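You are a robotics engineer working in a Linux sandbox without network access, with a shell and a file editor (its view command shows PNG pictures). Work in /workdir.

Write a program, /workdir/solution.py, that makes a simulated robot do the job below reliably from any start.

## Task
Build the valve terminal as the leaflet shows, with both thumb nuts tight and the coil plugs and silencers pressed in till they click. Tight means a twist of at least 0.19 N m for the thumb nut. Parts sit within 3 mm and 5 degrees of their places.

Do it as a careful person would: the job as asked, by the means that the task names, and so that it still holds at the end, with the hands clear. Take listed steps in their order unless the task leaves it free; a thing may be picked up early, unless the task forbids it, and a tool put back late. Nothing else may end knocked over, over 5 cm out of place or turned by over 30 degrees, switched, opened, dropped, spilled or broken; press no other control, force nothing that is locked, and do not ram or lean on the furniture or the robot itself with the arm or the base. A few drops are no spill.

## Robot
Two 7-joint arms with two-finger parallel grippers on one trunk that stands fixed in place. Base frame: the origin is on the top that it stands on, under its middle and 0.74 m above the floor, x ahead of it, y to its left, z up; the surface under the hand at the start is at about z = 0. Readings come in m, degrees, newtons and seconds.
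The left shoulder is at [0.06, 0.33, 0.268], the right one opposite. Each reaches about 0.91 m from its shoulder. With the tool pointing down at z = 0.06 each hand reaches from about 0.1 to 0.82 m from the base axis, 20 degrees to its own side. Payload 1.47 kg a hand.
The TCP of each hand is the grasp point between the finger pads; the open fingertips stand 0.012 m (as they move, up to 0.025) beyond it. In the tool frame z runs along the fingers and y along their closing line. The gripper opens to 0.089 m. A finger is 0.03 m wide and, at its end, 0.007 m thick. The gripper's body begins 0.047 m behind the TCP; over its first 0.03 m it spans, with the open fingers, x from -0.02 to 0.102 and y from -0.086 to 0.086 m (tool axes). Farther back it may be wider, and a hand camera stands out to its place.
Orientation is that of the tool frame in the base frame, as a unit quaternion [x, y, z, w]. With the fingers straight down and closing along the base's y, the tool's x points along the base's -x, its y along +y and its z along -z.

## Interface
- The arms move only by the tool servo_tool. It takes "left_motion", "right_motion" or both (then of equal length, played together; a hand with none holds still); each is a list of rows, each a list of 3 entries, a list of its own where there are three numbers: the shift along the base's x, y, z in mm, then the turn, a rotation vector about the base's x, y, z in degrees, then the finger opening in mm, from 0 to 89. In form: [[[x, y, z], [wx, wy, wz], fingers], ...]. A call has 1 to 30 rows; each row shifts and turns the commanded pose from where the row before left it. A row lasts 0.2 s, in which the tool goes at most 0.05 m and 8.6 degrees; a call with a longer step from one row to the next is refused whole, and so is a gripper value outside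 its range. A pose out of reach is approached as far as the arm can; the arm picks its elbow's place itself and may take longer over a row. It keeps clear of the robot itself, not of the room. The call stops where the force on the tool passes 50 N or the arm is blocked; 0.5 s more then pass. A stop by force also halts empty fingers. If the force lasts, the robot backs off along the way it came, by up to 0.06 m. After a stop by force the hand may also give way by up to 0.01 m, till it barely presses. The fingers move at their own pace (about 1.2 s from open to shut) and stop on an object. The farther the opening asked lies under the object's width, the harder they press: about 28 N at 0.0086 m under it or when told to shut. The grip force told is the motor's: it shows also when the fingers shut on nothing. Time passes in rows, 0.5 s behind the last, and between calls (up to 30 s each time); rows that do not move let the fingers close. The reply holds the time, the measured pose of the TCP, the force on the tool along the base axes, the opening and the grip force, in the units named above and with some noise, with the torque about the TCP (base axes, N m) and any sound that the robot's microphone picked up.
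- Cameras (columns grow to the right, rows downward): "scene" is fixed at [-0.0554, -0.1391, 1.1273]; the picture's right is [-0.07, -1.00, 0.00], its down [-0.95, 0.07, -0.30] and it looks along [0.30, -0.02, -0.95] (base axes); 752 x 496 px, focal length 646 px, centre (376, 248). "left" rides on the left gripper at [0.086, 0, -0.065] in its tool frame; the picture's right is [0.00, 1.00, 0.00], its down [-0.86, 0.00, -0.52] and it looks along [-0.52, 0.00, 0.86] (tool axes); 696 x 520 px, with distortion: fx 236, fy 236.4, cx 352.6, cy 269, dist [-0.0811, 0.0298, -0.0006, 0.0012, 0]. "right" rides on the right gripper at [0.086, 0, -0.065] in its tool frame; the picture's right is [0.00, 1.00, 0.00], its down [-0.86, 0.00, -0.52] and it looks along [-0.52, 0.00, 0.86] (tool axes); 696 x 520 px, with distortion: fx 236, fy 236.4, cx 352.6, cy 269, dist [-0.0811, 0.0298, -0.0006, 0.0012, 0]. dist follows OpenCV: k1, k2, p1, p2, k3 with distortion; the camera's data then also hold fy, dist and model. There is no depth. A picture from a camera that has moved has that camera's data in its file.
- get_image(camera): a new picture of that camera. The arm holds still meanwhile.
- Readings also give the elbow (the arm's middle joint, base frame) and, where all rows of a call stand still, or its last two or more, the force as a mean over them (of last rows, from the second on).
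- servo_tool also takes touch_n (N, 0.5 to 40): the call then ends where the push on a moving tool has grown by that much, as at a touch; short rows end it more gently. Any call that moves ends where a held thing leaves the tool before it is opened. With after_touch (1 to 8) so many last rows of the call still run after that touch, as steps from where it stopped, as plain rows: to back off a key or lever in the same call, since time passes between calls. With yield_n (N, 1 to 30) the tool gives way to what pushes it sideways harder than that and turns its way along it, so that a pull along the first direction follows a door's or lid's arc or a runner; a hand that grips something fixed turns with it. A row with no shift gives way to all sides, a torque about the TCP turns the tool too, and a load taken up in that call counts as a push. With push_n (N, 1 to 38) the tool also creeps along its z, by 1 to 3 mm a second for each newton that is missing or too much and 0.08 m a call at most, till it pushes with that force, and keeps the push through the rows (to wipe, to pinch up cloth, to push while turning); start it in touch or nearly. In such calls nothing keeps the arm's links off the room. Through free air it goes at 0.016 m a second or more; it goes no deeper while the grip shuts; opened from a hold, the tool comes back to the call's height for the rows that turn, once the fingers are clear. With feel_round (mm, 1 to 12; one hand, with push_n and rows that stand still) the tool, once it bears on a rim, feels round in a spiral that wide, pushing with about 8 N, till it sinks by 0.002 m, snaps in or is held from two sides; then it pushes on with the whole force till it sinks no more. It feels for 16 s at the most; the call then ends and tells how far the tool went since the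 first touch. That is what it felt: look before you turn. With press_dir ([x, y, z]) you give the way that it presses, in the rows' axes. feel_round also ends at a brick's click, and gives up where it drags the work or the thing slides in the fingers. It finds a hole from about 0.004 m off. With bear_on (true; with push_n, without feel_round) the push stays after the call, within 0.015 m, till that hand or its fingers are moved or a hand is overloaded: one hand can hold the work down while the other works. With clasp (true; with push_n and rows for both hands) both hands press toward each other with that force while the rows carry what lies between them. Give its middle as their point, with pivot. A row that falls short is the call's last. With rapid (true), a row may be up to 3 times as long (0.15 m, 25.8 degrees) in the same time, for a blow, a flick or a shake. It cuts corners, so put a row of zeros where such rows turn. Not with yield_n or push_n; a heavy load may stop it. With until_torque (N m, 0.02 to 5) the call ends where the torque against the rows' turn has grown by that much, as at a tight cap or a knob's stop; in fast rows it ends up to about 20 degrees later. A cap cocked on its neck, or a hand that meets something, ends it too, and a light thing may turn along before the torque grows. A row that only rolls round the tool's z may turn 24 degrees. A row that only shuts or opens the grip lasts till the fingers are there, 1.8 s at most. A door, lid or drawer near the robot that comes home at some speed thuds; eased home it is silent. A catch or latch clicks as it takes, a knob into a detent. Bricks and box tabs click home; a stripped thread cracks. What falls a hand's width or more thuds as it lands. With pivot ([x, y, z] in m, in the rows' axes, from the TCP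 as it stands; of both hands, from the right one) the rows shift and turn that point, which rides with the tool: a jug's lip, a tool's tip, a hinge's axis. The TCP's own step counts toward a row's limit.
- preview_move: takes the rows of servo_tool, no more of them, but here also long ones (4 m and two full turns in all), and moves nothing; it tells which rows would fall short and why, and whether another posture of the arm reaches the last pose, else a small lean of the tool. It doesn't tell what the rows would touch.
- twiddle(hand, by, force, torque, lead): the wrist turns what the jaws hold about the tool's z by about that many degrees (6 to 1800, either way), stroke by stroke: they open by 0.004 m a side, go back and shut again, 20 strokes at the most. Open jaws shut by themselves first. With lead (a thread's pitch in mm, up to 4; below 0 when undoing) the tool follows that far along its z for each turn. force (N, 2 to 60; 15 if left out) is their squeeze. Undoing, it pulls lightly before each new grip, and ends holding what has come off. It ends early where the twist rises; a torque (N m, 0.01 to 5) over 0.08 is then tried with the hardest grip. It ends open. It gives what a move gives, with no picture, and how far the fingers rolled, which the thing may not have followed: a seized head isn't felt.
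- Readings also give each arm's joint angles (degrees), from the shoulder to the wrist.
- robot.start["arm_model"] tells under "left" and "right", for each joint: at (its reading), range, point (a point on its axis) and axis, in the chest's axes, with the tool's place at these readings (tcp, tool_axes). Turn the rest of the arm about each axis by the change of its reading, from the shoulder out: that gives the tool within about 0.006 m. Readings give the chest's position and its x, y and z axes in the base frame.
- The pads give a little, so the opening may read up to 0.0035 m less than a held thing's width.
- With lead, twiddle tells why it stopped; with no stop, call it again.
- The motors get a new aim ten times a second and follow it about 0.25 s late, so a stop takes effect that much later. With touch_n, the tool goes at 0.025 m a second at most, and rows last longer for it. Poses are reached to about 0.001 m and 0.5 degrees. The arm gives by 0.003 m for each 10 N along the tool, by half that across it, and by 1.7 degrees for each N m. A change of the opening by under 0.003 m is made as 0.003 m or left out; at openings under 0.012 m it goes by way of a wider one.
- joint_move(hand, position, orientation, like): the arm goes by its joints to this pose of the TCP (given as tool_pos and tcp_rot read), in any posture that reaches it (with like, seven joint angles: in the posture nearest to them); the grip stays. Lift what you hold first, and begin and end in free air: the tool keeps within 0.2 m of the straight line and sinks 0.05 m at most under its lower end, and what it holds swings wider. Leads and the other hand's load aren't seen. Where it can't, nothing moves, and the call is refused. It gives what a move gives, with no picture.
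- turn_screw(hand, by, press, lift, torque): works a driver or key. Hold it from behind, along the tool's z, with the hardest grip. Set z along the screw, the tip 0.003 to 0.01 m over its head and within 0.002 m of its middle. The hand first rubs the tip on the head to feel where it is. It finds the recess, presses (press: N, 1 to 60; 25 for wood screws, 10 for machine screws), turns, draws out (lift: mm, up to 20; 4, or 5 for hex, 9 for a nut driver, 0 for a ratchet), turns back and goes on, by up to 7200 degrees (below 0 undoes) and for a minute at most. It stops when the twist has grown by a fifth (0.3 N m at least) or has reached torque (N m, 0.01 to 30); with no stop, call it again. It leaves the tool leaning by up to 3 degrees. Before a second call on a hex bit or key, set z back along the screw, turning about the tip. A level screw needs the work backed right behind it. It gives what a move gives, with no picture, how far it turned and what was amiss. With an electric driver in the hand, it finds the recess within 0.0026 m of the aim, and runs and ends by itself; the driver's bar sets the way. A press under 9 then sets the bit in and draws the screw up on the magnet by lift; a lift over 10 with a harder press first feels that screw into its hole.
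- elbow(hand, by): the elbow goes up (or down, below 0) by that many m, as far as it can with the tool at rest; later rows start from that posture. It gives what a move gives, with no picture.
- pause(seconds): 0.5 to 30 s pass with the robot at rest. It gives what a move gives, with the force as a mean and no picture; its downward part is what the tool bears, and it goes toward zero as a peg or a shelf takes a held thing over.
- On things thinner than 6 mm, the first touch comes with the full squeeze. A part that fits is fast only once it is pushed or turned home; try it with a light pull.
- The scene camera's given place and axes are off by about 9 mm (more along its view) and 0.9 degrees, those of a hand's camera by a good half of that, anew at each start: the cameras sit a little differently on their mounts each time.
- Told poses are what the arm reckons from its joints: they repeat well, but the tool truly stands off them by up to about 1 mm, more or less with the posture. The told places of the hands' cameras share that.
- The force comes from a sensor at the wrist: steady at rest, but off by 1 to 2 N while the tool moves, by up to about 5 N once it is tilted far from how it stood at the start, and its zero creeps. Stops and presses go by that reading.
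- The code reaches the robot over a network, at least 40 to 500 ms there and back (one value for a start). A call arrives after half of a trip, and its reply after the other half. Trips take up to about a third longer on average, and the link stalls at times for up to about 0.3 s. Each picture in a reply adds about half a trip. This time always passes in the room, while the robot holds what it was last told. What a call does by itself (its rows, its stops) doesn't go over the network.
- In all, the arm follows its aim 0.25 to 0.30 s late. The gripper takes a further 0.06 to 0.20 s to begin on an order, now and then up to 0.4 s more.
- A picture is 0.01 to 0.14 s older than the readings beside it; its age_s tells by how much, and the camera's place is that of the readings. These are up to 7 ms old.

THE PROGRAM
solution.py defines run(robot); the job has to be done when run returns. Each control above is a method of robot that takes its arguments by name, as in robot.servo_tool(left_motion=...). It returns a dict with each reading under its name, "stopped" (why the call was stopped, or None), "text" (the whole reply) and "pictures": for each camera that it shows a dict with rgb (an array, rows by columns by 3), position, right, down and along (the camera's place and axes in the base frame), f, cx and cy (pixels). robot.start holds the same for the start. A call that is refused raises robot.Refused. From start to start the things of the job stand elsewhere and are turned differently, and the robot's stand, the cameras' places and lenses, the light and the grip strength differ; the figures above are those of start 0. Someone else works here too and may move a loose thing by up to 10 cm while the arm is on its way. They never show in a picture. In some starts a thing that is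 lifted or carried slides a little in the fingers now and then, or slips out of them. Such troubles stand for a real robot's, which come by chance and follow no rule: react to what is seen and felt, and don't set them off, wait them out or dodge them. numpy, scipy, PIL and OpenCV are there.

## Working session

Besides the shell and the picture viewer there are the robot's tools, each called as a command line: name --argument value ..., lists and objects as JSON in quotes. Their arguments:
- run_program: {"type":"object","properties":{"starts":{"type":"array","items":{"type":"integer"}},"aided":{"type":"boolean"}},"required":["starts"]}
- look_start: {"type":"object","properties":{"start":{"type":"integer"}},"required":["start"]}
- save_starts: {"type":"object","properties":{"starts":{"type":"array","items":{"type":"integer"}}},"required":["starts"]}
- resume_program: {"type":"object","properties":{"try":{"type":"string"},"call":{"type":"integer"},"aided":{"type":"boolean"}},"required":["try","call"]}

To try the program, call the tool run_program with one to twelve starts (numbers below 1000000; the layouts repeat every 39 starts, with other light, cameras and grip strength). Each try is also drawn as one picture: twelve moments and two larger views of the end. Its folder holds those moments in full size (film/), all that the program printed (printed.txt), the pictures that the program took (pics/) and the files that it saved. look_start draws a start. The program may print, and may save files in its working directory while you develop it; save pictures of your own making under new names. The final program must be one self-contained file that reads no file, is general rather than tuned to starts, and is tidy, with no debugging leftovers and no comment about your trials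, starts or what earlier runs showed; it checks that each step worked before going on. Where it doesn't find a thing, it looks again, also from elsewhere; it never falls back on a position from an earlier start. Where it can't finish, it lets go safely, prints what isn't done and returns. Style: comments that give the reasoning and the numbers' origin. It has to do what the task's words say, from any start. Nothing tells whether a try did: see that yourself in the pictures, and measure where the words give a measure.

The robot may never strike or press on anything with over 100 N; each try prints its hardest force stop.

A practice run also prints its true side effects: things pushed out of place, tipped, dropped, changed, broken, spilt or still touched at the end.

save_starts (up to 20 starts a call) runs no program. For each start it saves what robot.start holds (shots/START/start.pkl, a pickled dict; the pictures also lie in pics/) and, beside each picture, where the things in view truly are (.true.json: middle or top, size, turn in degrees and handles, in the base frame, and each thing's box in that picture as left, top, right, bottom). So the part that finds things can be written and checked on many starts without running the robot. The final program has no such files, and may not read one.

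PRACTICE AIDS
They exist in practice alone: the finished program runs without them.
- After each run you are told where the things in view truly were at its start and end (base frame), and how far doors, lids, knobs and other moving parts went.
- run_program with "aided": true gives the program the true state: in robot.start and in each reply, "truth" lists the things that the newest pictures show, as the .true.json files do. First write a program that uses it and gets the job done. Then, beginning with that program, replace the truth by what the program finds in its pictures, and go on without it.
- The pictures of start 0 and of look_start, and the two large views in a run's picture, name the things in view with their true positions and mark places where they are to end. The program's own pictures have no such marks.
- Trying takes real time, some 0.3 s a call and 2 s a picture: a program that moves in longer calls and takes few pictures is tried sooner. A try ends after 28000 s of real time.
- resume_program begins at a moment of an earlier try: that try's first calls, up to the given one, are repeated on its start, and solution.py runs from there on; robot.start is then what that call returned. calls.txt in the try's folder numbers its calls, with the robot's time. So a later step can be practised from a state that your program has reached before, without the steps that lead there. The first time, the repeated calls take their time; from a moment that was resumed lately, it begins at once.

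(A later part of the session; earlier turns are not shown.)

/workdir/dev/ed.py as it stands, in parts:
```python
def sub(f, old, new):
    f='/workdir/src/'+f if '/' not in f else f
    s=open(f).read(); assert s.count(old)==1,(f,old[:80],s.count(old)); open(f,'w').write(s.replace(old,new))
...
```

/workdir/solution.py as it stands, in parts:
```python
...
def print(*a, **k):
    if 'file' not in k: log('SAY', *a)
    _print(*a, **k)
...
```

```bash
cd /workdir; ls; awk 'length>132 {print FILENAME": "FNR}' src/*.py; diff -r src /tmp/src_042; grep -n "1\.6" src/90_job.py
```

```text
__pycache__
build.py
dev
lg.sh
log.txt
mont.py
pics
runs
shots
solution.py
src
start0
v
src/90_job.py: 236
diff -r src/60_plans.py /tmp/src_042/60_plans.py
49c49
<         """The points on which the part rests; where that is not the table, its tilt is less sure."""
---
>         """The points on which the part rests."""
51,52c51
<         lowest = points[:, 2].min()
<         return points[points[:, 2] < lowest + (1 if lowest < 3 else 4)]
---
>         return points[points[:, 2] < points[:, 2].min() + 1]
diff -r src/90_job.py /tmp/src_042/90_job.py
236,238c236
<         # A part that has swivelled in the fingers goes in with the hand well aside; but a silencer's stem also sinks beside its port.
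<         aside, below = (4, 2) if step.kind is MUFFLER else (7, 3)
<         return "snap" in self.rig.heard or (not self.hands.hold.lost and length(off[:2]) < aside and -below < off[2] < step.safe)
---
>         return "snap" in self.rig.heard or (not self.hands.hold.lost and length(off[:2]) < 7 and -3 < off[2] < step.safe)
334:        if height > 1.6 and self.slackenings < 3:  # a picture may be 1 mm out, so this must not go on for ever
```

```bash
cd /workdir; cat src/90_job.py
```

```text
# ---------------------------------------------------------------- the job

# A step of the leaflet: its part's place on the manifold, and three heights over that: from which the part slides on to it,
# at which it comes to rest (a nut on the thread's start, a push fit on its catch), and under which it is safe to let go.
Step = namedtuple("Step", "name kind place depth rest safe")
BAR_FOOT, NUT_FOOT = DECK + 30, DECK + 40
# A valve that has swivelled by 4 degrees in the fingers stays 2 mm high till it is let go.
STEPS = [Step(f"{kind.name} in station {number}", kind, shift(STATIONS[number - 1], 0, DECK), 6, 0, 3.3)
         for number, kind in ((1, WHITE), (2, BLUE), (3, WHITE), (5, BLUE), (4, BLANK))]
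STEPS += [Step("clamp bar", CLAMP, shift(0, STUDS[0][1], BAR_FOOT), STUD_TOP - BAR_FOOT + 1, 0, 3.5)]
STEPS += [Step(f"{side} thumb nut", THUMB, shift(x, y, NUT_FOOT), STUD_TOP - NUT_FOOT, 6, 8.8)
          for side, (x, y) in zip(("left", "right"), STUDS)]
STEPS += [Step(f"coil plug in station {number}", COIL_PLUG, shift(STATIONS[number - 1], COIL_Y, DECK + COIL_TOP), 7.5, 4, 5.9)
          for number in (1, 2, 3, 5)]
STEPS += [Step(f"{side} silencer", MUFFLER, shift(x, y, PORT_TOP - STEM), STEM, 1.5, 8.5)
          for side, (x, y) in zip(("left", "right"), PORTS)]

PUSH_FITS = (COIL_PLUG, MUFFLER)
NUTS = [step for step in STEPS if step.kind is THUMB]
Task = namedtuple("Task", "name action step")

PITCH = 1.0  # of the M6 studs
LEVER = 5.3  # tipping over an outer valve's edge, the bar rises so much more at the far stud than it sinks at the near one
TIGHT = 0.26  # N m: the 0.19 that the task asks for, and a third more for the wrist's reading


@functools.lru_cache(maxsize=2)
def terminal(names):
    """The manifold with the parts of these steps on it, as one shape."""
    parts = [solid._replace(centre=solid.centre + step.place[:3, 3]) for step in STEPS if step.name in names
             for solid in step.kind.shape.solids]
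    return Shape("terminal", MANIFOLD.solids + parts, spacing=1.5)


class Job:
    """Goes through the leaflet's steps, and checks each."""

    def __init__(self, robot):
        self.rig = Rig(robot)
        self.bench = Bench(self.rig)
        self.lookout = Lookout(self.bench)
        self.hands = Hands(self.lookout)
        self.fitted = {}  # the things in place, by their steps' names
        self.tasks = []
        for step in STEPS:
            self.tasks.append(Task(f"fitting the {step.name}", self.install, step))
            if step.kind in PUSH_FITS:
                self.tasks.append(Task(f"pressing in the {step.name}", self.press_home, step))
            if step.kind is THUMB:
                self.tasks.append(Task(f"running down the {step.name}", self.run_down, step))
            if step is NUTS[-1]:  # a nut tightened alone would lever the bar's other end up, so they take turns
                self.tasks += [Task(f"{verb} the {nut.name}", self.tighten, nut)
                               for verb, nut in zip(("tightening", "tightening", "retightening"), (step, *NUTS))]
        self.done = set()  # the tasks' names
        self.setbacks = Counter()
        self.turns = Counter()  # that each nut has been spun on its stud
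        self.slackenings = 0

    def left(self):
        return [task for task in self.tasks if task.name not in self.done]

    def build(self):
        self.lookout.begin()
        self.lookout.survey()
        for _ in range(8):
            if self.attempt(Task("making room", self.make_room, None)):
                break
        tries = Counter()
        while self.left():
            task = self.left()[0]
            tries[task.name] += 1
            if tries[task.name] > 30 or max(self.setbacks.values(), default=0) > 6:
                raise Setback(f"{task.name} does not succeed")
            if self.attempt(task):
                self.done.add(task.name)

    def attempt(self, task):
        """Has one go at a task, and clears up if that fails; tells whether the task is done."""
        try:
            return task.action(task.step)
        except Setback as setback:
            print(f"{task.name}: {setback}")
            self.setbacks[task.name, str(setback)] += 1
            self.hands.recover()
            self.review()
            return False

    def review(self):
        """Looks whether the valves and the block still stand: till the bar is on, a knock may topple them."""
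        steps = [step for step in STEPS if step.name in self.fitted]
        if steps and all(step.kind is not CLAMP for step in steps):
            middle = apply(self.bench.manifold, np.mean([step.place[:3, 3] for step in steps], 0) + 30 * Z)
            options = [option for arm in self.rig.arms for option in self.lookout.viewpoints(arm, middle, 175, 100)]
            if view := self.lookout.visit(options):
                for step in steps:
                    with contextlib.suppress(Setback):  # one that is not seen is taken back, and so comes next
                        self.locate(step, view)

    def finish(self):
        """Lets go and takes both hands well away."""
        if self.bench.manifold is not None:
            self.hands.recover()
            for arm in self.rig.arms:
                with contextlib.suppress(Setback):  # an arm that finds no way stays where it is, in free air
                    arm.travel(arm.parking, self.bench.space(arm))

    # ------------------------------------------------ getting a part to its place

    def make_room(self, _):
        """Moves one part that the growing terminal would hem in into the open; tells whether there was none."""
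        bench, last = self.bench, {step.kind: index for index, step in enumerate(STEPS)}
        for thing in [thing for thing in bench.things if thing.kind in last]:
            later = [(bench.manifold @ step.place, solid) for step in STEPS[:last[thing.kind]] for solid in step.kind.shape.solids]
            near = Obstacles([(bench.manifold, SKYLINE)]).clearance(carry(thing.pose, thing.kind.spheres), 100) < 100
            if near and later and bench.hemmed_in(thing, later):
                if self.lookout.inspect(thing):
                    return False
                if self.shift(thing, bench.plan(thing, bench.manifold @ STEPS[last[thing.kind]].place, put_downs=(1,))):
                    return False
        return True

    def shift(self, thing, move):
        """Takes a part, and puts it down elsewhere unless the move fits it; tells whether there was a way.

        With no move, or only a cramped one, the part is dragged instead.
        """
        cost = move.pick.cost if move else np.inf
        if cost > CRAMPED and (drag := self.bench.plan_drag(thing)) and drag.access.cost < cost:
            self.hands.drag(thing, drag)
            return True
        if move:
            self.hands.pick(thing, move)
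            if not move.fits:
                self.hands.set_down(move.place)
        return bool(move)

    def install(self, step):
        """Makes one move towards a step; tells whether its part is in place now."""
        goal = self.bench.manifold @ step.place
        things = sorted(self.lookout.find(step.kind), key=lambda thing: length(thing.middle - goal[:3, 3]))
        for thing in things:
            if thing.unsure:
                self.lookout.inspect(thing)
                return False
            step_off = difference(goal, step.kind.twin_near(thing.pose, goal))
            # A part that was lost from sight may stand on its place after all; till it is made fast, it may lean there.
            if length(step_off[:2]) < 2.5 and -2.5 < step_off[2] < step.safe and length(step_off[3:5]) < (12 if step.rest else 3):
                return self.adopt(step, thing, step_off[2])
        # One that has fallen may lie in the others' way, and so goes first.
        fallen = [thing for thing in things if thing.studied]
        for thing, move in itertools.chain(self.choices(fallen, goal), self.choices(things, goal)):
            if self.lookout.inspect(thing):
                return False
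            if self.shift(thing, move):
                return bool(self.hands.hold) and self.insert(step)
        self.bench.barred.clear()
        for thing in things:  # it may lie otherwise than it seemed
            thing.unsure = True
        raise Setback(f"there is no way to get the {step.kind.name} to its place")

    def choices(self, things, goal):
        """Parts with their first moves towards a goal: easy ones, then ones by way of the table, then with no move at all."""
        easy = [(thing, move) for thing in things if (move := self.bench.plan(thing, goal, (0,))) and move_cost(move) < AWKWARD]
        yield from sorted(easy, key=lambda choice: move_cost(choice[1]))
        yield from ((thing, move) for thing in things if (move := self.bench.plan(thing, goal)))
        yield from ((thing, None) for thing in things if self.bench.cost_at(thing, goal) < np.inf)

    def adopt(self, step, thing, height):
        """Books a part as standing on its place, this high over its seat."""
        thing.pose, thing.fitted, thing.height = self.bench.manifold @ step.place, True, max(height, 0)
        self.fitted[step.name] = thing
        return True

    def manifold_in(self, view, step, extra=()):
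        """The manifold's pose as this picture shows it round a step's place, which cancels the errors of arm and camera."""
        shape = terminal(frozenset(self.fitted) - {step.name}).around(step.place[:3, 3], 100 + step.kind.shape.bounds.half[0])
        loose = [solid for thing in self.bench.things if not thing.fitted for solid in thing.solids]
        cover = Obstacles(view.hand(1.5) + loose + list(extra))
        prior = stiffness((0.8, 0.8, 0.5, 0.15, 0.15, 0.15))
        return fit_pose(shape, self.bench.manifold, [(view, cover)], prior, (5, 4, 3, 2, 1.5, 1.5))

    def aim(self, step):
        """The tool's pose that puts the held part in its place, from one picture that shows both."""
        hold, arm = self.hands.hold, self.hands.hold.arm
        view = arm.look()
        hold.check(view)
        if hold.lost or hold.measure(view) < 0.3:
            raise Setback(f"the {step.kind.name} does not sit well in the fingers")
        manifold = self.manifold_in(view, step, [(view.tool @ hold.pose, solid) for solid in hold.shape.solids])
        tool = manifold @ inverse(self.bench.manifold) @ hold.move.place.pose @ inverse(hold.pose)
        # The planned pose has room; one that makes up for a slide may not.
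        way = np.array([raised(tool, height) for height in (0, 8, 16, 30)])
        if (self.bench.space(arm).for_hand(way, hand_spheres(hold.move.grasp.width)).min() < -1
                or length(difference(tool, hold.move.place.pose @ hold.move.grasp.tool)[3:]) > 20):
            raise Setback(f"the {step.kind.name} has slid too far in the fingers")
        return tool

    def insert(self, step):
        """Takes the held part to its place and makes it fast there."""
        hands, hold, arm = self.hands, self.hands.hold, self.hands.hold.arm
        self.rig.heard = ""
        hands.carry_to(hold.move.place)
        tool = self.aim(step)
        arm.go(raised(tool, max(LIFT, step.depth + 12)), touch_n=8)
        for _ in range(3):
            arm.go(raised(tool, step.depth + 8), touch_n=8, rest=1)
            tool = self.aim(step)
            arm.go(raised(tool, step.depth + 3), touch_n=8, rest=1)
            if self.seat(step, arm, tool):
                break
            if hold.lost:
                raise Setback(f"the {step.kind.name} slipped")
            arm.servo(raised(arm.aim, step.depth + 8 + tool[2, 3] - arm.aim[2, 3]), pace=8)
        else:
            raise Setback(f"the {step.kind.name} does not go in")
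        thing = hands.let_go(hold.move.place.opening)
        self.adopt(step, thing, arm.tool[2, 3] - tool[2, 3])
        if step.kind is THUMB:  # at once, since it only balances on the stud's tip
            self.turns[step.name] = 0
            self.spin(step, arm, tool)
        hands.withdraw(arm)
        if step.kind not in PUSH_FITS:  # a push fit is checked as it is pressed
            self.locate(step, arm.look())
        if len(self.fitted) == len(STATIONS):
            self.review()
        return step.name in self.fitted

    def seat(self, step, arm, tool):
        """Lowers the part by touch and feels for its way in if it stands on a rim; tells whether it came to rest."""
        unloaded = arm.force
        arm.servo(raised(arm.aim, -step.depth - 8), pace=2, touch_n=5)
        if arm.tool[2, 3] - tool[2, 3] > step.rest + 1.5 and not self.hands.hold.lost:
            arm.servo(rest=3, push_n=8, feel_round=3, press_dir=[0, 0, -1])
            arm.relax(unloaded)
        off = (arm.tool - tool)[:3, 3]
        # A part that has swivelled in the fingers goes in with the hand well aside; but a silencer's stem also sinks beside its port.
        aside, below = (4, 2) if step.kind is MUFFLER else (7, 3)
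        return "snap" in self.rig.heard or (not self.hands.hold.lost and length(off[:2]) < aside and -below < off[2] < step.safe)

    def locate(self, step, view):
        """Looks for a part that was let go on its place; gives how high it stands above its seat."""
        thing, place = self.fitted[step.name], self.manifold_in(view, step) @ step.place
        guesses = [raised(place, height) for height in np.arange(0, step.depth + 2, 3)]
        for prior in stiffness((0.3, 0.3, 3, 0.5, 0.5, 0.5)), ON_PLACE:  # the less play it is given sideways, the truer its height
            pose, backing = best_fit(view, step.kind.shape, guesses, self.lookout.cover(view, thing, 1), prior)
            if backing > 0.45:
                thing.height = pose[2, 3] - place[2, 3]
                if abs(thing.height) > step.safe:
                    break
                return thing.height
        self.lose(step)

    def lose(self, step):
        """Takes back a step whose part is not where it should be, so that the place is studied."""
        thing = self.fitted.pop(step.name)
        self.done -= {task.name for task in self.tasks if task.step is step}
        thing.pose, thing.fitted, thing.sharpness, thing.unsure = raised(thing.pose, thing.height), False, np.inf, True
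        self.lookout.miss(step.kind, thing.middle)
        raise Setback(f"the {step.kind.name} is not seen on its place")

    # ------------------------------------------------ the nuts

    def twiddle(self, arm, degrees, force=15, **options):
        reply = self.rig.call("twiddle", hand=arm.side, by=degrees, force=force, lead=PITCH * np.sign(degrees), **options)
        arm.aim, arm.asked = arm.tool, arm.opening
        return reply

    def grip_nut(self, arm, tool, height):
        """Brings the open fingers round a nut, however the wrist is rolled."""
        arm.go(shift(*(tool[:3, 3] + height * Z - arm.aim[:3, 3])) @ arm.aim, pace=5, touch_n=8, rest=1)

    def spin(self, step, arm, tool):
        """Turns a nut down till it is just clear of the bar: any further, it would tip the bar over the outer valve."""
        for _ in range(6):
            # A picture tells the height to about 1 mm; the count of turns tells it better, as long as the nut follows.
            seen = self.locate(step, arm.look())
            height = np.clip(step.rest - PITCH * self.turns[step.name], seen - 1.3, seen + 0.5)
            if height < 0.9:
                return
            self.grip_nut(arm, tool, height)
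            reply = self.twiddle(arm, 360 * min(height - 0.4, 4) / PITCH)
            self.turns[step.name] += reply["fingers rolled"] / 360
            if reply["stopped"] and height < 5:
                return

    def come_over(self, step, grasps, gap):
        """Brings a hand plumb over a part on its place; gives the arm and the tool's pose for one of these grasps."""
        bench, thing = self.bench, self.fitted[step.name]
        spaces = {arm: bench.space(arm, thing, parked=True) for arm in self.rig.arms}
        options = [(access.cost + grasp.cost + 20 * arm.parked, arm, grasp, access) for arm in spaces for grasp in grasps
                   if (access := bench.access(arm, spaces[arm], step.kind, grasp, thing.pose[None], (gap,)))]
        if not options:
            bench.barred.clear()
            raise Setback("neither hand gets at it")
        _, arm, grasp, access = min(options, key=lambda option: option[0])
        self.hands.approach(arm, access, access.pose @ grasp.tool)
        tool = self.manifold_in(arm.look(), step, thing.solids) @ step.place @ grasp.tool
        with self.bench.barring(arm, tool):
            arm.go(raised(tool, LIFT), touch_n=8)
        return arm, tool

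    def come_to_nut(self, step):
        return self.come_over(step, [THUMB.fitting[0]._replace(tool=twin @ THUMB.fitting[0].tool) for twin in THUMB.twins[::3]], 6)

    def run_down(self, step):
        """Spins a nut down that was found again half way."""
        if self.fitted[step.name].height > 2:
            arm, tool = self.come_to_nut(step)
            self.grip_nut(arm, tool, self.fitted[step.name].height)
            self.spin(step, arm, tool)
            self.hands.withdraw(arm)
            if self.locate(step, arm.look()) > 4.5:
                raise Setback("it does not go down its stud")
        return True

    def turn_tight(self, step):
        """Turns a nut till it meets the whole torque; gives how high it stands then."""
        arm, tool = self.come_to_nut(step)
        stalls = 0
        for _ in range(5):
            self.grip_nut(arm, tool, max(1, self.fitted[step.name].height - 1))
            reply = self.twiddle(arm, 720, torque=TIGHT)
            # It is tight once a fresh grip meets the whole torque at once, or a second grip meets it too.
            if "rose to the torque" in (reply["stopped"] or ""):
                stalls += 1 + (reply["fingers rolled"] < 45)
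            if stalls > 1:
                self.hands.withdraw(arm)
                return self.locate(step, arm.look())
        raise Setback("it does not get tight")

    def tighten(self, step):
        """Makes a nut tight. If it stays high, the other one has tipped the bar up against it and has to give way."""
        height = self.turn_tight(step)
        if height > 1.6 and self.slackenings < 3:  # a picture may be 1 mm out, so this must not go on for ever
            self.slackenings += 1
            other = NUTS[step is NUTS[0]]
            self.done -= {task.name for task in self.tasks if task.step is other and task.action == self.tighten}
            arm, tool = self.come_to_nut(other)
            self.grip_nut(arm, tool, 0)
            self.twiddle(arm, -360 * (height / LEVER + 0.3) / PITCH, force=50, torque=2 * TIGHT)  # a light grip would slip
            self.hands.withdraw(arm)
            self.turn_tight(step)
        return True

    # ------------------------------------------------ the push fits

    def press_home(self, step):
        """Presses a plug or silencer in with the shut fingertips, which unlike a grip leave it free to line itself up."""
        top = 2 * step.kind.shape.middle
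        arm, tool = self.come_over(step, pinch(top, -Z, X, 0) + pinch(top, -Z, Y, 0), 0)
        for force in (22, 26, 31, 36):  # push fits take up to 30 N
            # The fingertips have to meet its top between these heights.
            if arm.servo(raised(tool, step.safe + 3), pace=3, touch_n=6) or not arm.servo(raised(tool, -7), pace=2, touch_n=3):
                self.lose(step)
            arm.servo(rest=8, push_n=force, press_dir=[0, 0, -1], yield_n=2)
            home = "snap" in self.rig.heard  # a click as the push eases off is worth one more push
            arm.servo(rest=8, push_n=2, press_dir=[0, 0, -1])
            if home:
                break
        height = arm.tool[2, 3] - tool[2, 3]
        self.hands.withdraw(arm)
        if height < (2.5 if "snap" in self.rig.heard else 1.5):
            return True
        # It has jammed askew; a squeeze from either side sets it upright.
        for closing in X, Y:
            arm, tool = self.come_over(step, pinch(top - 14 * Z, -Z, closing, step.kind.fitting[0].width), 3)
            arm.go(raised(tool, height), pace=5, touch_n=8, rest=1)
            opening = arm.asked
            arm.grip(0)
            arm.grip(opening)
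            self.hands.withdraw(arm)
        raise Setback(f"it stays {height:.1f} mm high")


def run(robot):
    job = Job(robot)
    try:
        job.build()
    except Setback as setback:
        print(f"Stopped: {setback}. Not done: {', '.join(task.name for task in job.left())}.")
    job.finish()
```

```bash
cd /workdir; cat dev/dbg.py | head -120; ls runs | tail -20; grep -h "seat" runs/042*/log.txt | grep -i silencer | head -40
```

```text
import pickle, os, time, traceback
np.set_printoptions(suppress=True, precision=2, linewidth=250)
LOG = open('log.txt', 'w')
def log(*a): print(*a, file=LOG, flush=True)
SKIP = ('left_', 'right_', 'chest', 't:', 'left joints', 'right joints')
G = dict(n=0, pics=0, truth=[], job=None, t0=time.time())
_call = Rig.call
def _logged(self, control, **a):
    try: r = _call(self, control, **a)
    except self.robot.Refused as e:
        G['n'] += 1; log('   REFUSED', control, e, np.round(a.get('like', 0))); raise
    G['n'] += 1
    if r.get('truth') is not None and r.get('pictures'): G['truth'] = r['truth']
    keys = {k: v for k, v in r.items() if not k.startswith(SKIP) and not k.startswith('stopped') and k not in ('text', 'pictures', 'truth', 't', 'stopped', 'taken')}
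    side = a.get('hand') or a.get('camera') or ('left' if 'left_motion' in a else 'right')
    arm = self.arms[side == 'right']
    opts = {k: v for k, v in a.items() if not k.endswith('_motion') and k not in ('position', 'orientation', 'like', 'hand', 'camera', 'press_dir')}
    extra = 'dq %.1f' % np.abs(arm.joints - a['like']).max() if control == 'joint_move' else ''
    if control == 'get_image':
        G['pics'] += 1; job = G['job']; P = dict(r['pictures'][side]); P['rgb'] = cv2.imencode('.png', np.asarray(P['rgb'], np.uint8))[1]
        h = job.hands.hold
        pickle.dump(dict(P=P, truth=r.get('truth'), state={k: v for k, v in self.arms[0].readings.items() if k not in ('pictures', 'truth', 'text', 'arm_model')},
                         things=[(t.kind.name, t.pose, t.fitted, t.sharpness, t.trust) for t in job.bench.things], fitted=list(job.fitted), n=G['n'],
                         hold=h and (h.thing.kind.name, h.pose, tuple(h.move.grasp))), open('%03d_%s.pkl' % (G['pics'], side[0]), 'wb'))
        log('  #%d PIC %03d_%s' % (G['n'], G['pics'], side[0]), 'by', traceback.extract_stack()[-3].name); return r
    log('  #%d %.0fs %s %s' % (G['n'], self.arms[0].readings['t'], control[:5], side[0]), opts or '', arm.tool[:3, 3].round(1), 'F', arm.force, 'w %.1f' % arm.opening, 'T', np.array(arm.readings[side + '_wrist_torque']), 'q', arm.joints.round().astype(int), 'dR', difference(G.get('ref', arm.tool), arm.tool)[3:].round(1) if control != 'joint_move' and 'ref' in G else '', (r.get('stopped') or '')[:70], keys or '', extra)
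    return r
Rig.call = _logged
def wrap(cls, name, after=None, before=None):
    old = getattr(cls, name)
    def new(self, *a, **k):
        b = before(self, *a, **k) if before else None
        r = old(self, *a, **k)
        if after: after(self, r, b, *a, **k)
        return r
    setattr(cls, name, new)
def truth_near(c, d=20): return [(u['name'][-6:], (1000 * np.array(u['centre']) - c).round(1), u['yaw'], u['tilt']) for u in G['truth'] if length(1000 * np.array(u['centre']) - c) < d]
def _begun(self, *a):
    b = self.bench; pickle.dump((b.manifold, [x.camera.mount for x in b.rig.arms]), open('cal.pkl', 'wb')); pickle.dump(self.sheets[0][0], open('tent.pkl', 'wb'))
    log('BEGUN M', b.manifold[:2, 3], round(heading(b.manifold), 1), len(self.sightings), 'tent', self.sheets[0][0][:2, 3], [difference(x.camera.told_mount, x.camera.mount) for x in b.rig.arms])
wrap(Lookout, 'begin', _begun)
def _obs(self, r, b, view):
    old, t0 = b; now = self.bench.things
    f = lambda t: '%s(%.0f,%.0f,%.0f|%.0f,%.0f s%.1f t%.1f%s)' % (t.kind.name.replace('silencer holder', 'holder')[:5], *t.middle, heading(t.pose), np.degrees(np.arccos(np.clip(t.pose[2, 2], -1, 1))), t.sharpness, t.trust, '?' * t.unsure)
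    log('   obs %d things %.1fs' % (len(now), time.time() - t0), ' '.join('-' + f(t) for t in old if t not in now and not any(length(u.middle - t.middle) < 8 and u.kind is t.kind for u in now)), ' '.join('+' + f(t) for t in now if t not in old))
wrap(Lookout, 'observe', _obs, lambda self, *a: (list(self.bench.things), time.time()))
def _rec(evidences, kind, point, places):
    t0 = time.time(); r = _reconstruct(evidences, kind, point, places)
    log('STUDY', kind.name, point.round(), len(evidences), 'views ->', r and (r.middle.round(1), 'up', r.pose[2, :3].round(2), 'yaw %.0f' % heading(r.pose)), '%.0fs' % (time.time() - t0), 'truth', truth_near(r.middle if r else point, 20 if r else 80)); return r
_reconstruct, reconstruct = reconstruct, _rec
wrap(Job, 'lose', None, lambda self, step: log('LOSE', step.name, 'b %.2f' % G.get('backing', 0), truth_near(apply(self.bench.manifold @ step.place, step.kind.shape.middle), 40)))
wrap(Lookout, 'search', None, lambda self: log('SEARCH'))
wrap(Lookout, 'inspect', lambda self, r, b, t: r and log('INSPECTED', t.kind.name, t.middle))
wrap(Hands, 'drag', lambda self, r, b, t, d: log('   truth after', truth_near(b, 80)), lambda self, t, d: (log('DRAG', t.kind.name, t.middle.round(), d.arm.side, 'way', d.way.round(), 'tool z', d.access.pose[:3, 2], 'cost %.0f' % d.access.cost), t.middle)[1])
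wrap(Job, 'attempt', lambda self, r, b, task: log('DONE' if r else 'AGAIN', task.name, '%.0fs' % self.rig.arms[0].readings['t']))
wrap(Hands, 'pick', None, lambda self, t, m: log('PICK', t.kind.name, t.middle.round(), m.arm.side, 'fits' if m.fits else 'STAGE to %s' % m.place.pose[:3, 3].round(), 'cost %.0f %.0f %.0f' % (m.grasp.cost, m.pick.cost, m.place.cost), 'real %.0f' % (time.time() - G['t0'])))
def _held(self, r, b, thing, move):
    tm = shift(*self.shape.middle); log('   hold vs plan', difference(inverse(move.grasp.tool) @ tm, self.pose @ tm))
wrap(Hold, '__init__', _held)
def _meas(self, r, b, view):
    tm = shift(*self.shape.middle); log('   measure %.2f' % r, difference(b @ tm, self.pose @ tm), 'truth', truth_near(apply(view.tool @ self.pose, self.shape.middle)))
wrap(Hold, 'measure', _meas, lambda self, v: self.pose)
wrap(Job, 'manifold_in', lambda self, r, b, view, step, *a: log('   manifold', difference(self.bench.manifold @ step.place, r @ step.place)))
wrap(Job, 'seat', lambda self, r, b, step, arm, tool: log('SEAT', step.name, r, 'from', b, 'to', difference(tool, arm.tool)), lambda self, step, arm, tool: (G.update(ref=tool), difference(tool, arm.tool))[1])
wrap(Job, 'come_over', lambda self, r, b, *a: G.update(ref=r[1]))
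wrap(Hands, 'withdraw', lambda *a: G.pop('ref', 0))
wrap(Job, 'locate', lambda self, r, b, step, view: log('   locate %.1f b %.2f' % (r, G['backing']), step.name, truth_near(apply(self.bench.manifold @ step.place, step.kind.shape.middle))))
_bf = best_fit
def best_fit(*a):
    r = _bf(*a); G['backing'] = r[1]; return r
_refine = refine
def refine(view, thing, cover, prior):
    p = thing.middle; r = _refine(view, thing, cover, prior)
    if prior is not ON_TABLE: log('   low %.2f' % r, thing.middle - p, 'truth', truth_near(thing.middle))
    return r
_print = print
def print(*a, **k):
    if 'file' not in k: log('SAY', *a)
    _print(*a, **k)
wrap(Job, '__init__', lambda self, r, b, robot: (G.update(job=self), pickle.dump(robot.start, open('start.pkl', 'wb'))))
_run = run
def run(robot):
    try: _run(robot)
    except Exception: log(traceback.format_exc()); raise
    finally: print('real %.0f cpu %.0f sim %.0f calls %d pics %d fitted %d' % (time.time() - G['t0'], time.process_time(), G['job'].rig.arms[0].readings['t'], G['n'], G['pics'], len(G['job'].fitted)))

wrap(Job, 'review', lambda self, r, b: log('REVIEWED'), lambda self: log('REVIEW'))
_hfit = Hold.fit
def _hf(self, view, slides, *a):
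    r = _hfit(self, view, slides, *a)
    if len(slides) > 3: log('   check %.2f far %.2f' % (G['near'], r[1]))
    G['near'] = r[1]; return r
Hold.fit = _hf
039_start404
039_start405
039_start406
039_start407
039_start454
039_start463
040_start398
041_start400
042_start408
042_start409
042_start410
042_start411
042_start412
042_start413
042_start414
042_start416
042_start418
042_start419
042_start421
042_start422
```

```bash
cd /workdir; grep -H "^SEAT.*silencer" runs/042*/log.txt runs/039*/log.txt runs/038*/log.txt | sed 's/runs\///; s/\/log.txt//' | awk '{print}' | cut -c1-200
```

```text
042_start408:SEAT left silencer True from [-0.11 -0.28 17.21 -0.16  0.12 -0.11] to [ 0.59  0.12  1.21 -0.13  0.09 -0.2 ]
042_start408:SEAT right silencer True from [ 0.26 -0.34 16.91 -0.3   0.19  0.05] to [-0.54  0.36  1.61  0.88 -0.06  0.28]
042_start409:SEAT left silencer True from [ 0.23  0.02 16.18 -0.12 -0.21 -0.16] to [ 1.93 -0.38  1.28  0.38  1.19  0.34]
042_start409:SEAT right silencer True from [ 0.08  0.25 16.73 -0.05  0.1   0.04] to [-0.62 -0.55  0.63  1.34  0.03  0.23]
042_start410:SEAT left silencer True from [ 0.28 -0.92 16.3  -0.23  0.12  0.2 ] to [ 1.58  1.08 -0.    0.7   0.47 -0.06]
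042_start410:SEAT right silencer True from [ 0.12 -0.42 16.64 -0.27  0.11 -0.05] to [ 2.42 -3.02  1.54 -0.37  1.16 -0.33]
042_start411:SEAT left silencer True from [ 0.01  0.9  16.81 -0.05 -0.05 -0.2 ] to [-1.59  0.4  -1.19 -2.66 -3.31  2.62]
042_start411:SEAT right silencer True from [ 0.26 -0.11 16.7  -0.03  0.14  0.06] to [-0.34 -0.01 -1.1   0.34 -2.49 -0.97]
042_start412:SEAT left silencer True from [-0.12  0.05 16.85 -0.09 -0.26  0.03] to [ 0.08  0.05  0.05 -0.09 -0.26  0.03]
042_start412:SEAT right silencer True from [-0.12 -0.05 17.03  0.24 -0.05 -0.23] to [-0.22 -0.15  1.53  0.22  0.06 -0.23]
042_start413:SEAT left silencer True from [-0.02  0.23 16.79  0.03  0.17  0.09] to [ 1.68 -0.07  0.29  1.23  0.9   2.  ]
042_start413:SEAT right silencer True from [ 0.1   0.06 16.51 -0.1   0.03  0.03] to [ 0.9  -0.04  0.81 -0.39  0.83 -1.01]
042_start414:SEAT left silencer True from [-0.01  0.3  17.36  0.17 -0.03  0.09] to [ 1.79 -0.   -0.54 -0.21 -0.15  0.19]
042_start414:SEAT right silencer True from [ 0.58 -0.33 16.83 -0.16  0.09  0.21] to [ 0.28 -0.43  0.73 -0.25  0.03  0.17]
042_start416:SEAT left silencer True from [-0.32  0.01 16.75 -0.16 -0.11 -0.06] to [ 0.18  0.61  1.15 -0.03  0.02 -0.1 ]
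042_start416:SEAT right silencer True from [ 0.13 -0.66 16.65  0.07  0.17  0.02] to [ 0.43 -1.56 -1.55  0.08 -0.52 -0.44]
042_start418:SEAT left silencer True from [-0.21 -0.51 16.48 -0.01 -0.02  0.1 ] to [ 1.39  0.09  0.78  0.07 -0.22 -2.3 ]
042_start418:SEAT right silencer True from [-0.32  0.13 16.87 -0.06  0.16 -0.11] to [ 0.18 -0.67  1.27 -0.06  0.16 -0.11]
042_start419:SEAT left silencer True from [-0.46  0.07 16.45 -0.18  0.17 -0.06] to [-0.16  0.47  0.95 -0.27  0.09  0.06]
042_start419:SEAT right silencer True from [ 0.22  0.1  16.9  -0.12  0.3   0.03] to [-0.88 -3.   -0.    0.53 -2.08  2.47]
042_start421:SEAT left silencer True from [ 0.32  0.46 16.63 -0.01 -0.23  0.25] to [-1.08  1.36 -0.97  0.13  1.39 -1.54]
042_start421:SEAT right silencer True from [ 0.52  0.13 16.59  0.17  0.12  0.16] to [ 0.42 -0.17  1.99 -0.04  0.09 -0.13]
042_start422:SEAT left silencer False from [ 0.23  0.06 16.3   0.07  0.2  -0.07] to [ 2.03  1.06 11.5  -0.09 -0.24 -0.43]
042_start422:SEAT left silencer True from [-0.51 -0.4  17.42  0.04  0.38 -0.05] to [-1.51 -5.5  -2.58 -1.22  0.45 -1.39]
042_start422:SEAT left silencer True from [ 0.52 -0.02 16.85 -0.1  -0.01  0.09] to [-1.88  0.68  0.65 -0.74 -0.72  0.7 ]
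039_start399:SEAT left silencer True from [-0.22 -0.57 16.41  0.13 -0.1   0.15] to [-0.22 -0.47  1.61  0.14  0.    0.16]
039_start399:SEAT right silencer True from [-0.33  0.06 17.13  0.1  -0.15  0.19] to [ 0.57 -0.54  0.23  0.1  -0.15  0.19]
039_start400:SEAT left silencer True from [ 0.04  0.15 16.64  0.12 -0.03 -0.01] to [ 0.64  1.85 -0.46 -1.24 -0.44  1.76]
039_start400:SEAT right silencer True from [-0.52 -0.12 17.27  0.02 -0.16 -0.05] to [-0.02  0.18 -1.03 -0.39  2.08  2.29]
039_start401:SEAT left silencer True from [-0.28  0.42 16.81  0.12 -0.2   0.04] to [ 0.12  0.42  0.11  0.02 -0.19  0.09]
039_start401:SEAT right silencer True from [ 0.77 -0.56 17.01  0.02  0.06  0.02] to [ 0.97 -0.76  0.91  0.02  0.06  0.02]
039_start402:SEAT left silencer True from [-0.41 -0.01 16.44  0.09 -0.06 -0.16] to [ 0.49  0.19  1.74  0.06 -0.1  -0.22]
039_start402:SEAT right silencer True from [ 0.49  0.24 16.87  0.16  0.26 -0.1 ] to [-0.11 -0.56  1.47  0.16  0.26 -0.1 ]
039_start403:SEAT left silencer True from [-0.06  0.01 16.65 -0.04  0.01 -0.16] to [0.14 0.21 0.25 0.16 0.93 0.06]
039_start403:SEAT right silencer True from [-0.23  0.09 16.83  0.06 -0.13  0.19] to [ 1.17  1.99 -0.37 -1.81  2.    3.98]
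039_start404:SEAT left silencer True from [ 0.34  0.32 17.21 -0.22 -0.22 -0.02] to [ 1.54  4.12 -0.79 -0.21  0.59  4.24]
039_start404:SEAT right silencer True from [ 0.09  0.28 17.   -0.03 -0.04  0.13] to [-2.01  0.28  0.5  -1.06 -0.61 -1.82]
039_start405:SEAT left silencer True from [-0.61 -0.77 16.07 -0.1  -0.11  0.19] to [-0.11  0.23  0.77 -1.21 -0.07 -0.43]
039_start405:SEAT right silencer True from [ 0.43 -0.44 16.72 -0.   -0.07  0.06] to [ 0.63 -0.04  0.42 -0.14 -0.13  0.12]
039_start406:SEAT left silencer True from [-0.2  -0.17 17.    0.14 -0.12 -0.09] to [ 1.2  -1.97  0.1   0.78  1.    0.58]
039_start406:SEAT right silencer True from [ 0.4   0.02 16.61 -0.24 -0.07  0.09] to [-2.   -1.38  0.51  0.85 -0.37 -0.03]
039_start407:SEAT left silencer True from [-0.12  0.09 16.8  -0.01  0.09 -0.01] to [0.58 2.39 0.   0.55 0.89 0.17]
039_start407:SEAT right silencer True from [-0.48  0.28 16.95  0.13  0.15  0.04] to [ 0.32 -0.42  1.25  0.13  0.15  0.04]
039_start454:SEAT left silencer True from [-0.24 -0.4  16.51  0.19  0.08  0.09] to [-0.24  1.    1.41  0.16  0.11  0.17]
039_start454:SEAT right silencer True from [-0.01 -0.24 16.75 -0.1   0.02 -0.04] to [-0.01 -0.54  1.45 -0.14 -0.03  0.09]
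039_start463:SEAT left silencer True from [ 0.03 -0.29 16.61  0.17  0.18 -0.23] to [ 0.93  0.31  1.31  0.17  0.24 -0.08]
039_start463:SEAT right silencer True from [-0.82 -0.37 16.88 -0.07 -0.25 -0.03] to [-1.32 -0.77  0.08  1.07 -1.05  0.3 ]
038_start390:SEAT left silencer True from [ 0.25 -0.24 16.79  0.02  0.09  0.07] to [-0.15  0.36  1.39 -0.14 -0.    0.  ]
038_start390:SEAT right silencer True from [-0.43  0.2  16.68  0.27  0.21  0.08] to [ 0.17 -0.6   1.88  0.13  0.01  0.  ]
038_start391:SEAT left silencer True from [-0.21  0.4  16.89 -0.14 -0.17  0.34] to [ 0.39  0.3   0.99 -0.16  0.71  0.64]
038_start391:SEAT right silencer True from [-0.22 -0.19 16.63  0.15 -0.02  0.01] to [ 0.78 -0.29  0.43  0.26  0.13 -0.03]
038_start392:SEAT left silencer True from [-0.07 -0.01 17.05 -0.01 -0.17 -0.02] to [ 0.23  0.49  0.95 -0.12 -0.19  0.03]
038_start392:SEAT right silencer True from [ 0.03  0.02 16.33 -0.16  0.13 -0.04] to [ 0.63 -0.38  1.03 -0.16  0.13 -0.04]
038_start393:SEAT left silencer True from [-0.6   0.12 16.78 -0.11  0.05  0.16] to [-0.3   1.32  0.68 -1.52  0.38 -0.76]
038_start393:SEAT right silencer True from [-0.31 -0.2  16.25  0.16 -0.18  0.05] to [ 0.69 -0.6   1.95  0.06  0.08  0.1 ]
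038_start394:SEAT left silencer True from [-0.21 -0.08 16.68 -0.09 -0.18 -0.02] to [-0.01 -0.68  1.18  0.5   0.58  1.15]
038_start394:SEAT right silencer True from [-0.12 -0.44 16.84  0.11 -0.04 -0.07] to [-0.32  0.06 -0.86  0.73 -0.38  1.8 ]
038_start395:SEAT left silencer True from [-0.26  0.16 16.94  0.17 -0.05 -0.1 ] to [ 0.14  0.86  1.34 -0.   -0.1  -0.02]
038_start395:SEAT right silencer True from [-0.29 -0.26 17.1  -0.05  0.07  0.01] to [ 0.61 -2.36 -0.5   0.94 -0.95  3.17]
038_start396:SEAT left silencer True from [ 0.22 -0.06 16.41  0.06  0.05 -0.12] to [ 0.12  0.24  1.31  0.18  0.14 -0.16]
038_start396:SEAT right silencer True from [-0.72  0.14 16.85  0.05 -0.26 -0.07] to [ 1.48 -2.76 -0.85  0.53  0.48 -1.87]
038_start397:SEAT left silencer True from [ 0.08  0.64 17.34 -0.03  0.08  0.13] to [ 0.38  0.64  1.74 -0.03  0.08  0.13]
038_start397:SEAT right silencer True from [-0.03 -0.06 16.69  0.25 -0.14  0.18] to [0.87 1.24 0.29 0.14 1.2  3.68]
038_start415:SEAT left silencer True from [-0.37  0.   16.74  0.16 -0.27  0.2 ] to [-0.77  1.2  -0.96 -0.34 -0.96  2.33]
038_start417:SEAT left silencer True from [ 0.58  0.12 16.69  0.21 -0.14 -0.05] to [-0.02  1.42 -1.71 -0.61 -1.36 -0.37]
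038_start417:SEAT right silencer True from [ 0.06 -0.08 17.09  0.06  0.27 -0.01] to [ 0.06  0.42 -0.61  1.23 -1.43 -2.66]
038_start420:SEAT left silencer True from [ 0.39  0.21 17.03  0.06 -0.13  0.1 ] to [0.39 0.51 1.73 0.   0.01 0.06]
038_start420:SEAT right silencer True from [-0.18  0.62 16.29  0.05 -0.19  0.03] to [ 0.92  1.02 -0.71  0.98 -1.04  2.12]
038_start424:SEAT left silencer True from [-0.16  0.26 16.24  0.07  0.15  0.19] to [-0.16  0.16  1.14  0.07  0.15  0.19]
038_start424:SEAT right silencer True from [-0.37 -0.03 16.63 -0.05 -0.29  0.1 ] to [-0.77  0.27 -0.37  0.53 -1.14 -1.4 ]
```

```bash
cd /workdir/dev; python - <<'E'
from ed import sub
sub('90_job.py', """        # A part that has swivelled in the fingers goes in with the hand well aside; but a silencer's stem also sinks beside its port.
""", """        # A part that has swivelled in the fingers goes in with the hand well aside; but a silencer also sinks beside its port.
""")
sub('90_job.py', "if height > 1.6 and", "if height > 1.8 and")
E
cd ..; awk 'length>132 {print FILENAME": "FNR}' src/*.py; python build.py; python -c "import solution; print('ok')"; wc solution.py; grep -nE "open\(|pickle|truth|import " solution.py; grep -niE "start [0-9]|trial|earlier run|debug" solution.py; python -m pyflakes solution.py 2>&1 | head; cp -r src /tmp/src_043; cp solution.py /tmp/solution_043.py
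```

```text
ok
  2572  18505 145682 solution.py
5:import contextlib
6:import copy
7:import functools
8:import itertools
9:from collections import Counter, namedtuple
11:import cv2
12:import numpy as np
13:from scipy.ndimage import uniform_filter
14:from scipy.optimize import least_squares
15:from scipy.spatial.transform import Rotation
python3.13: No module named pyflakes
```

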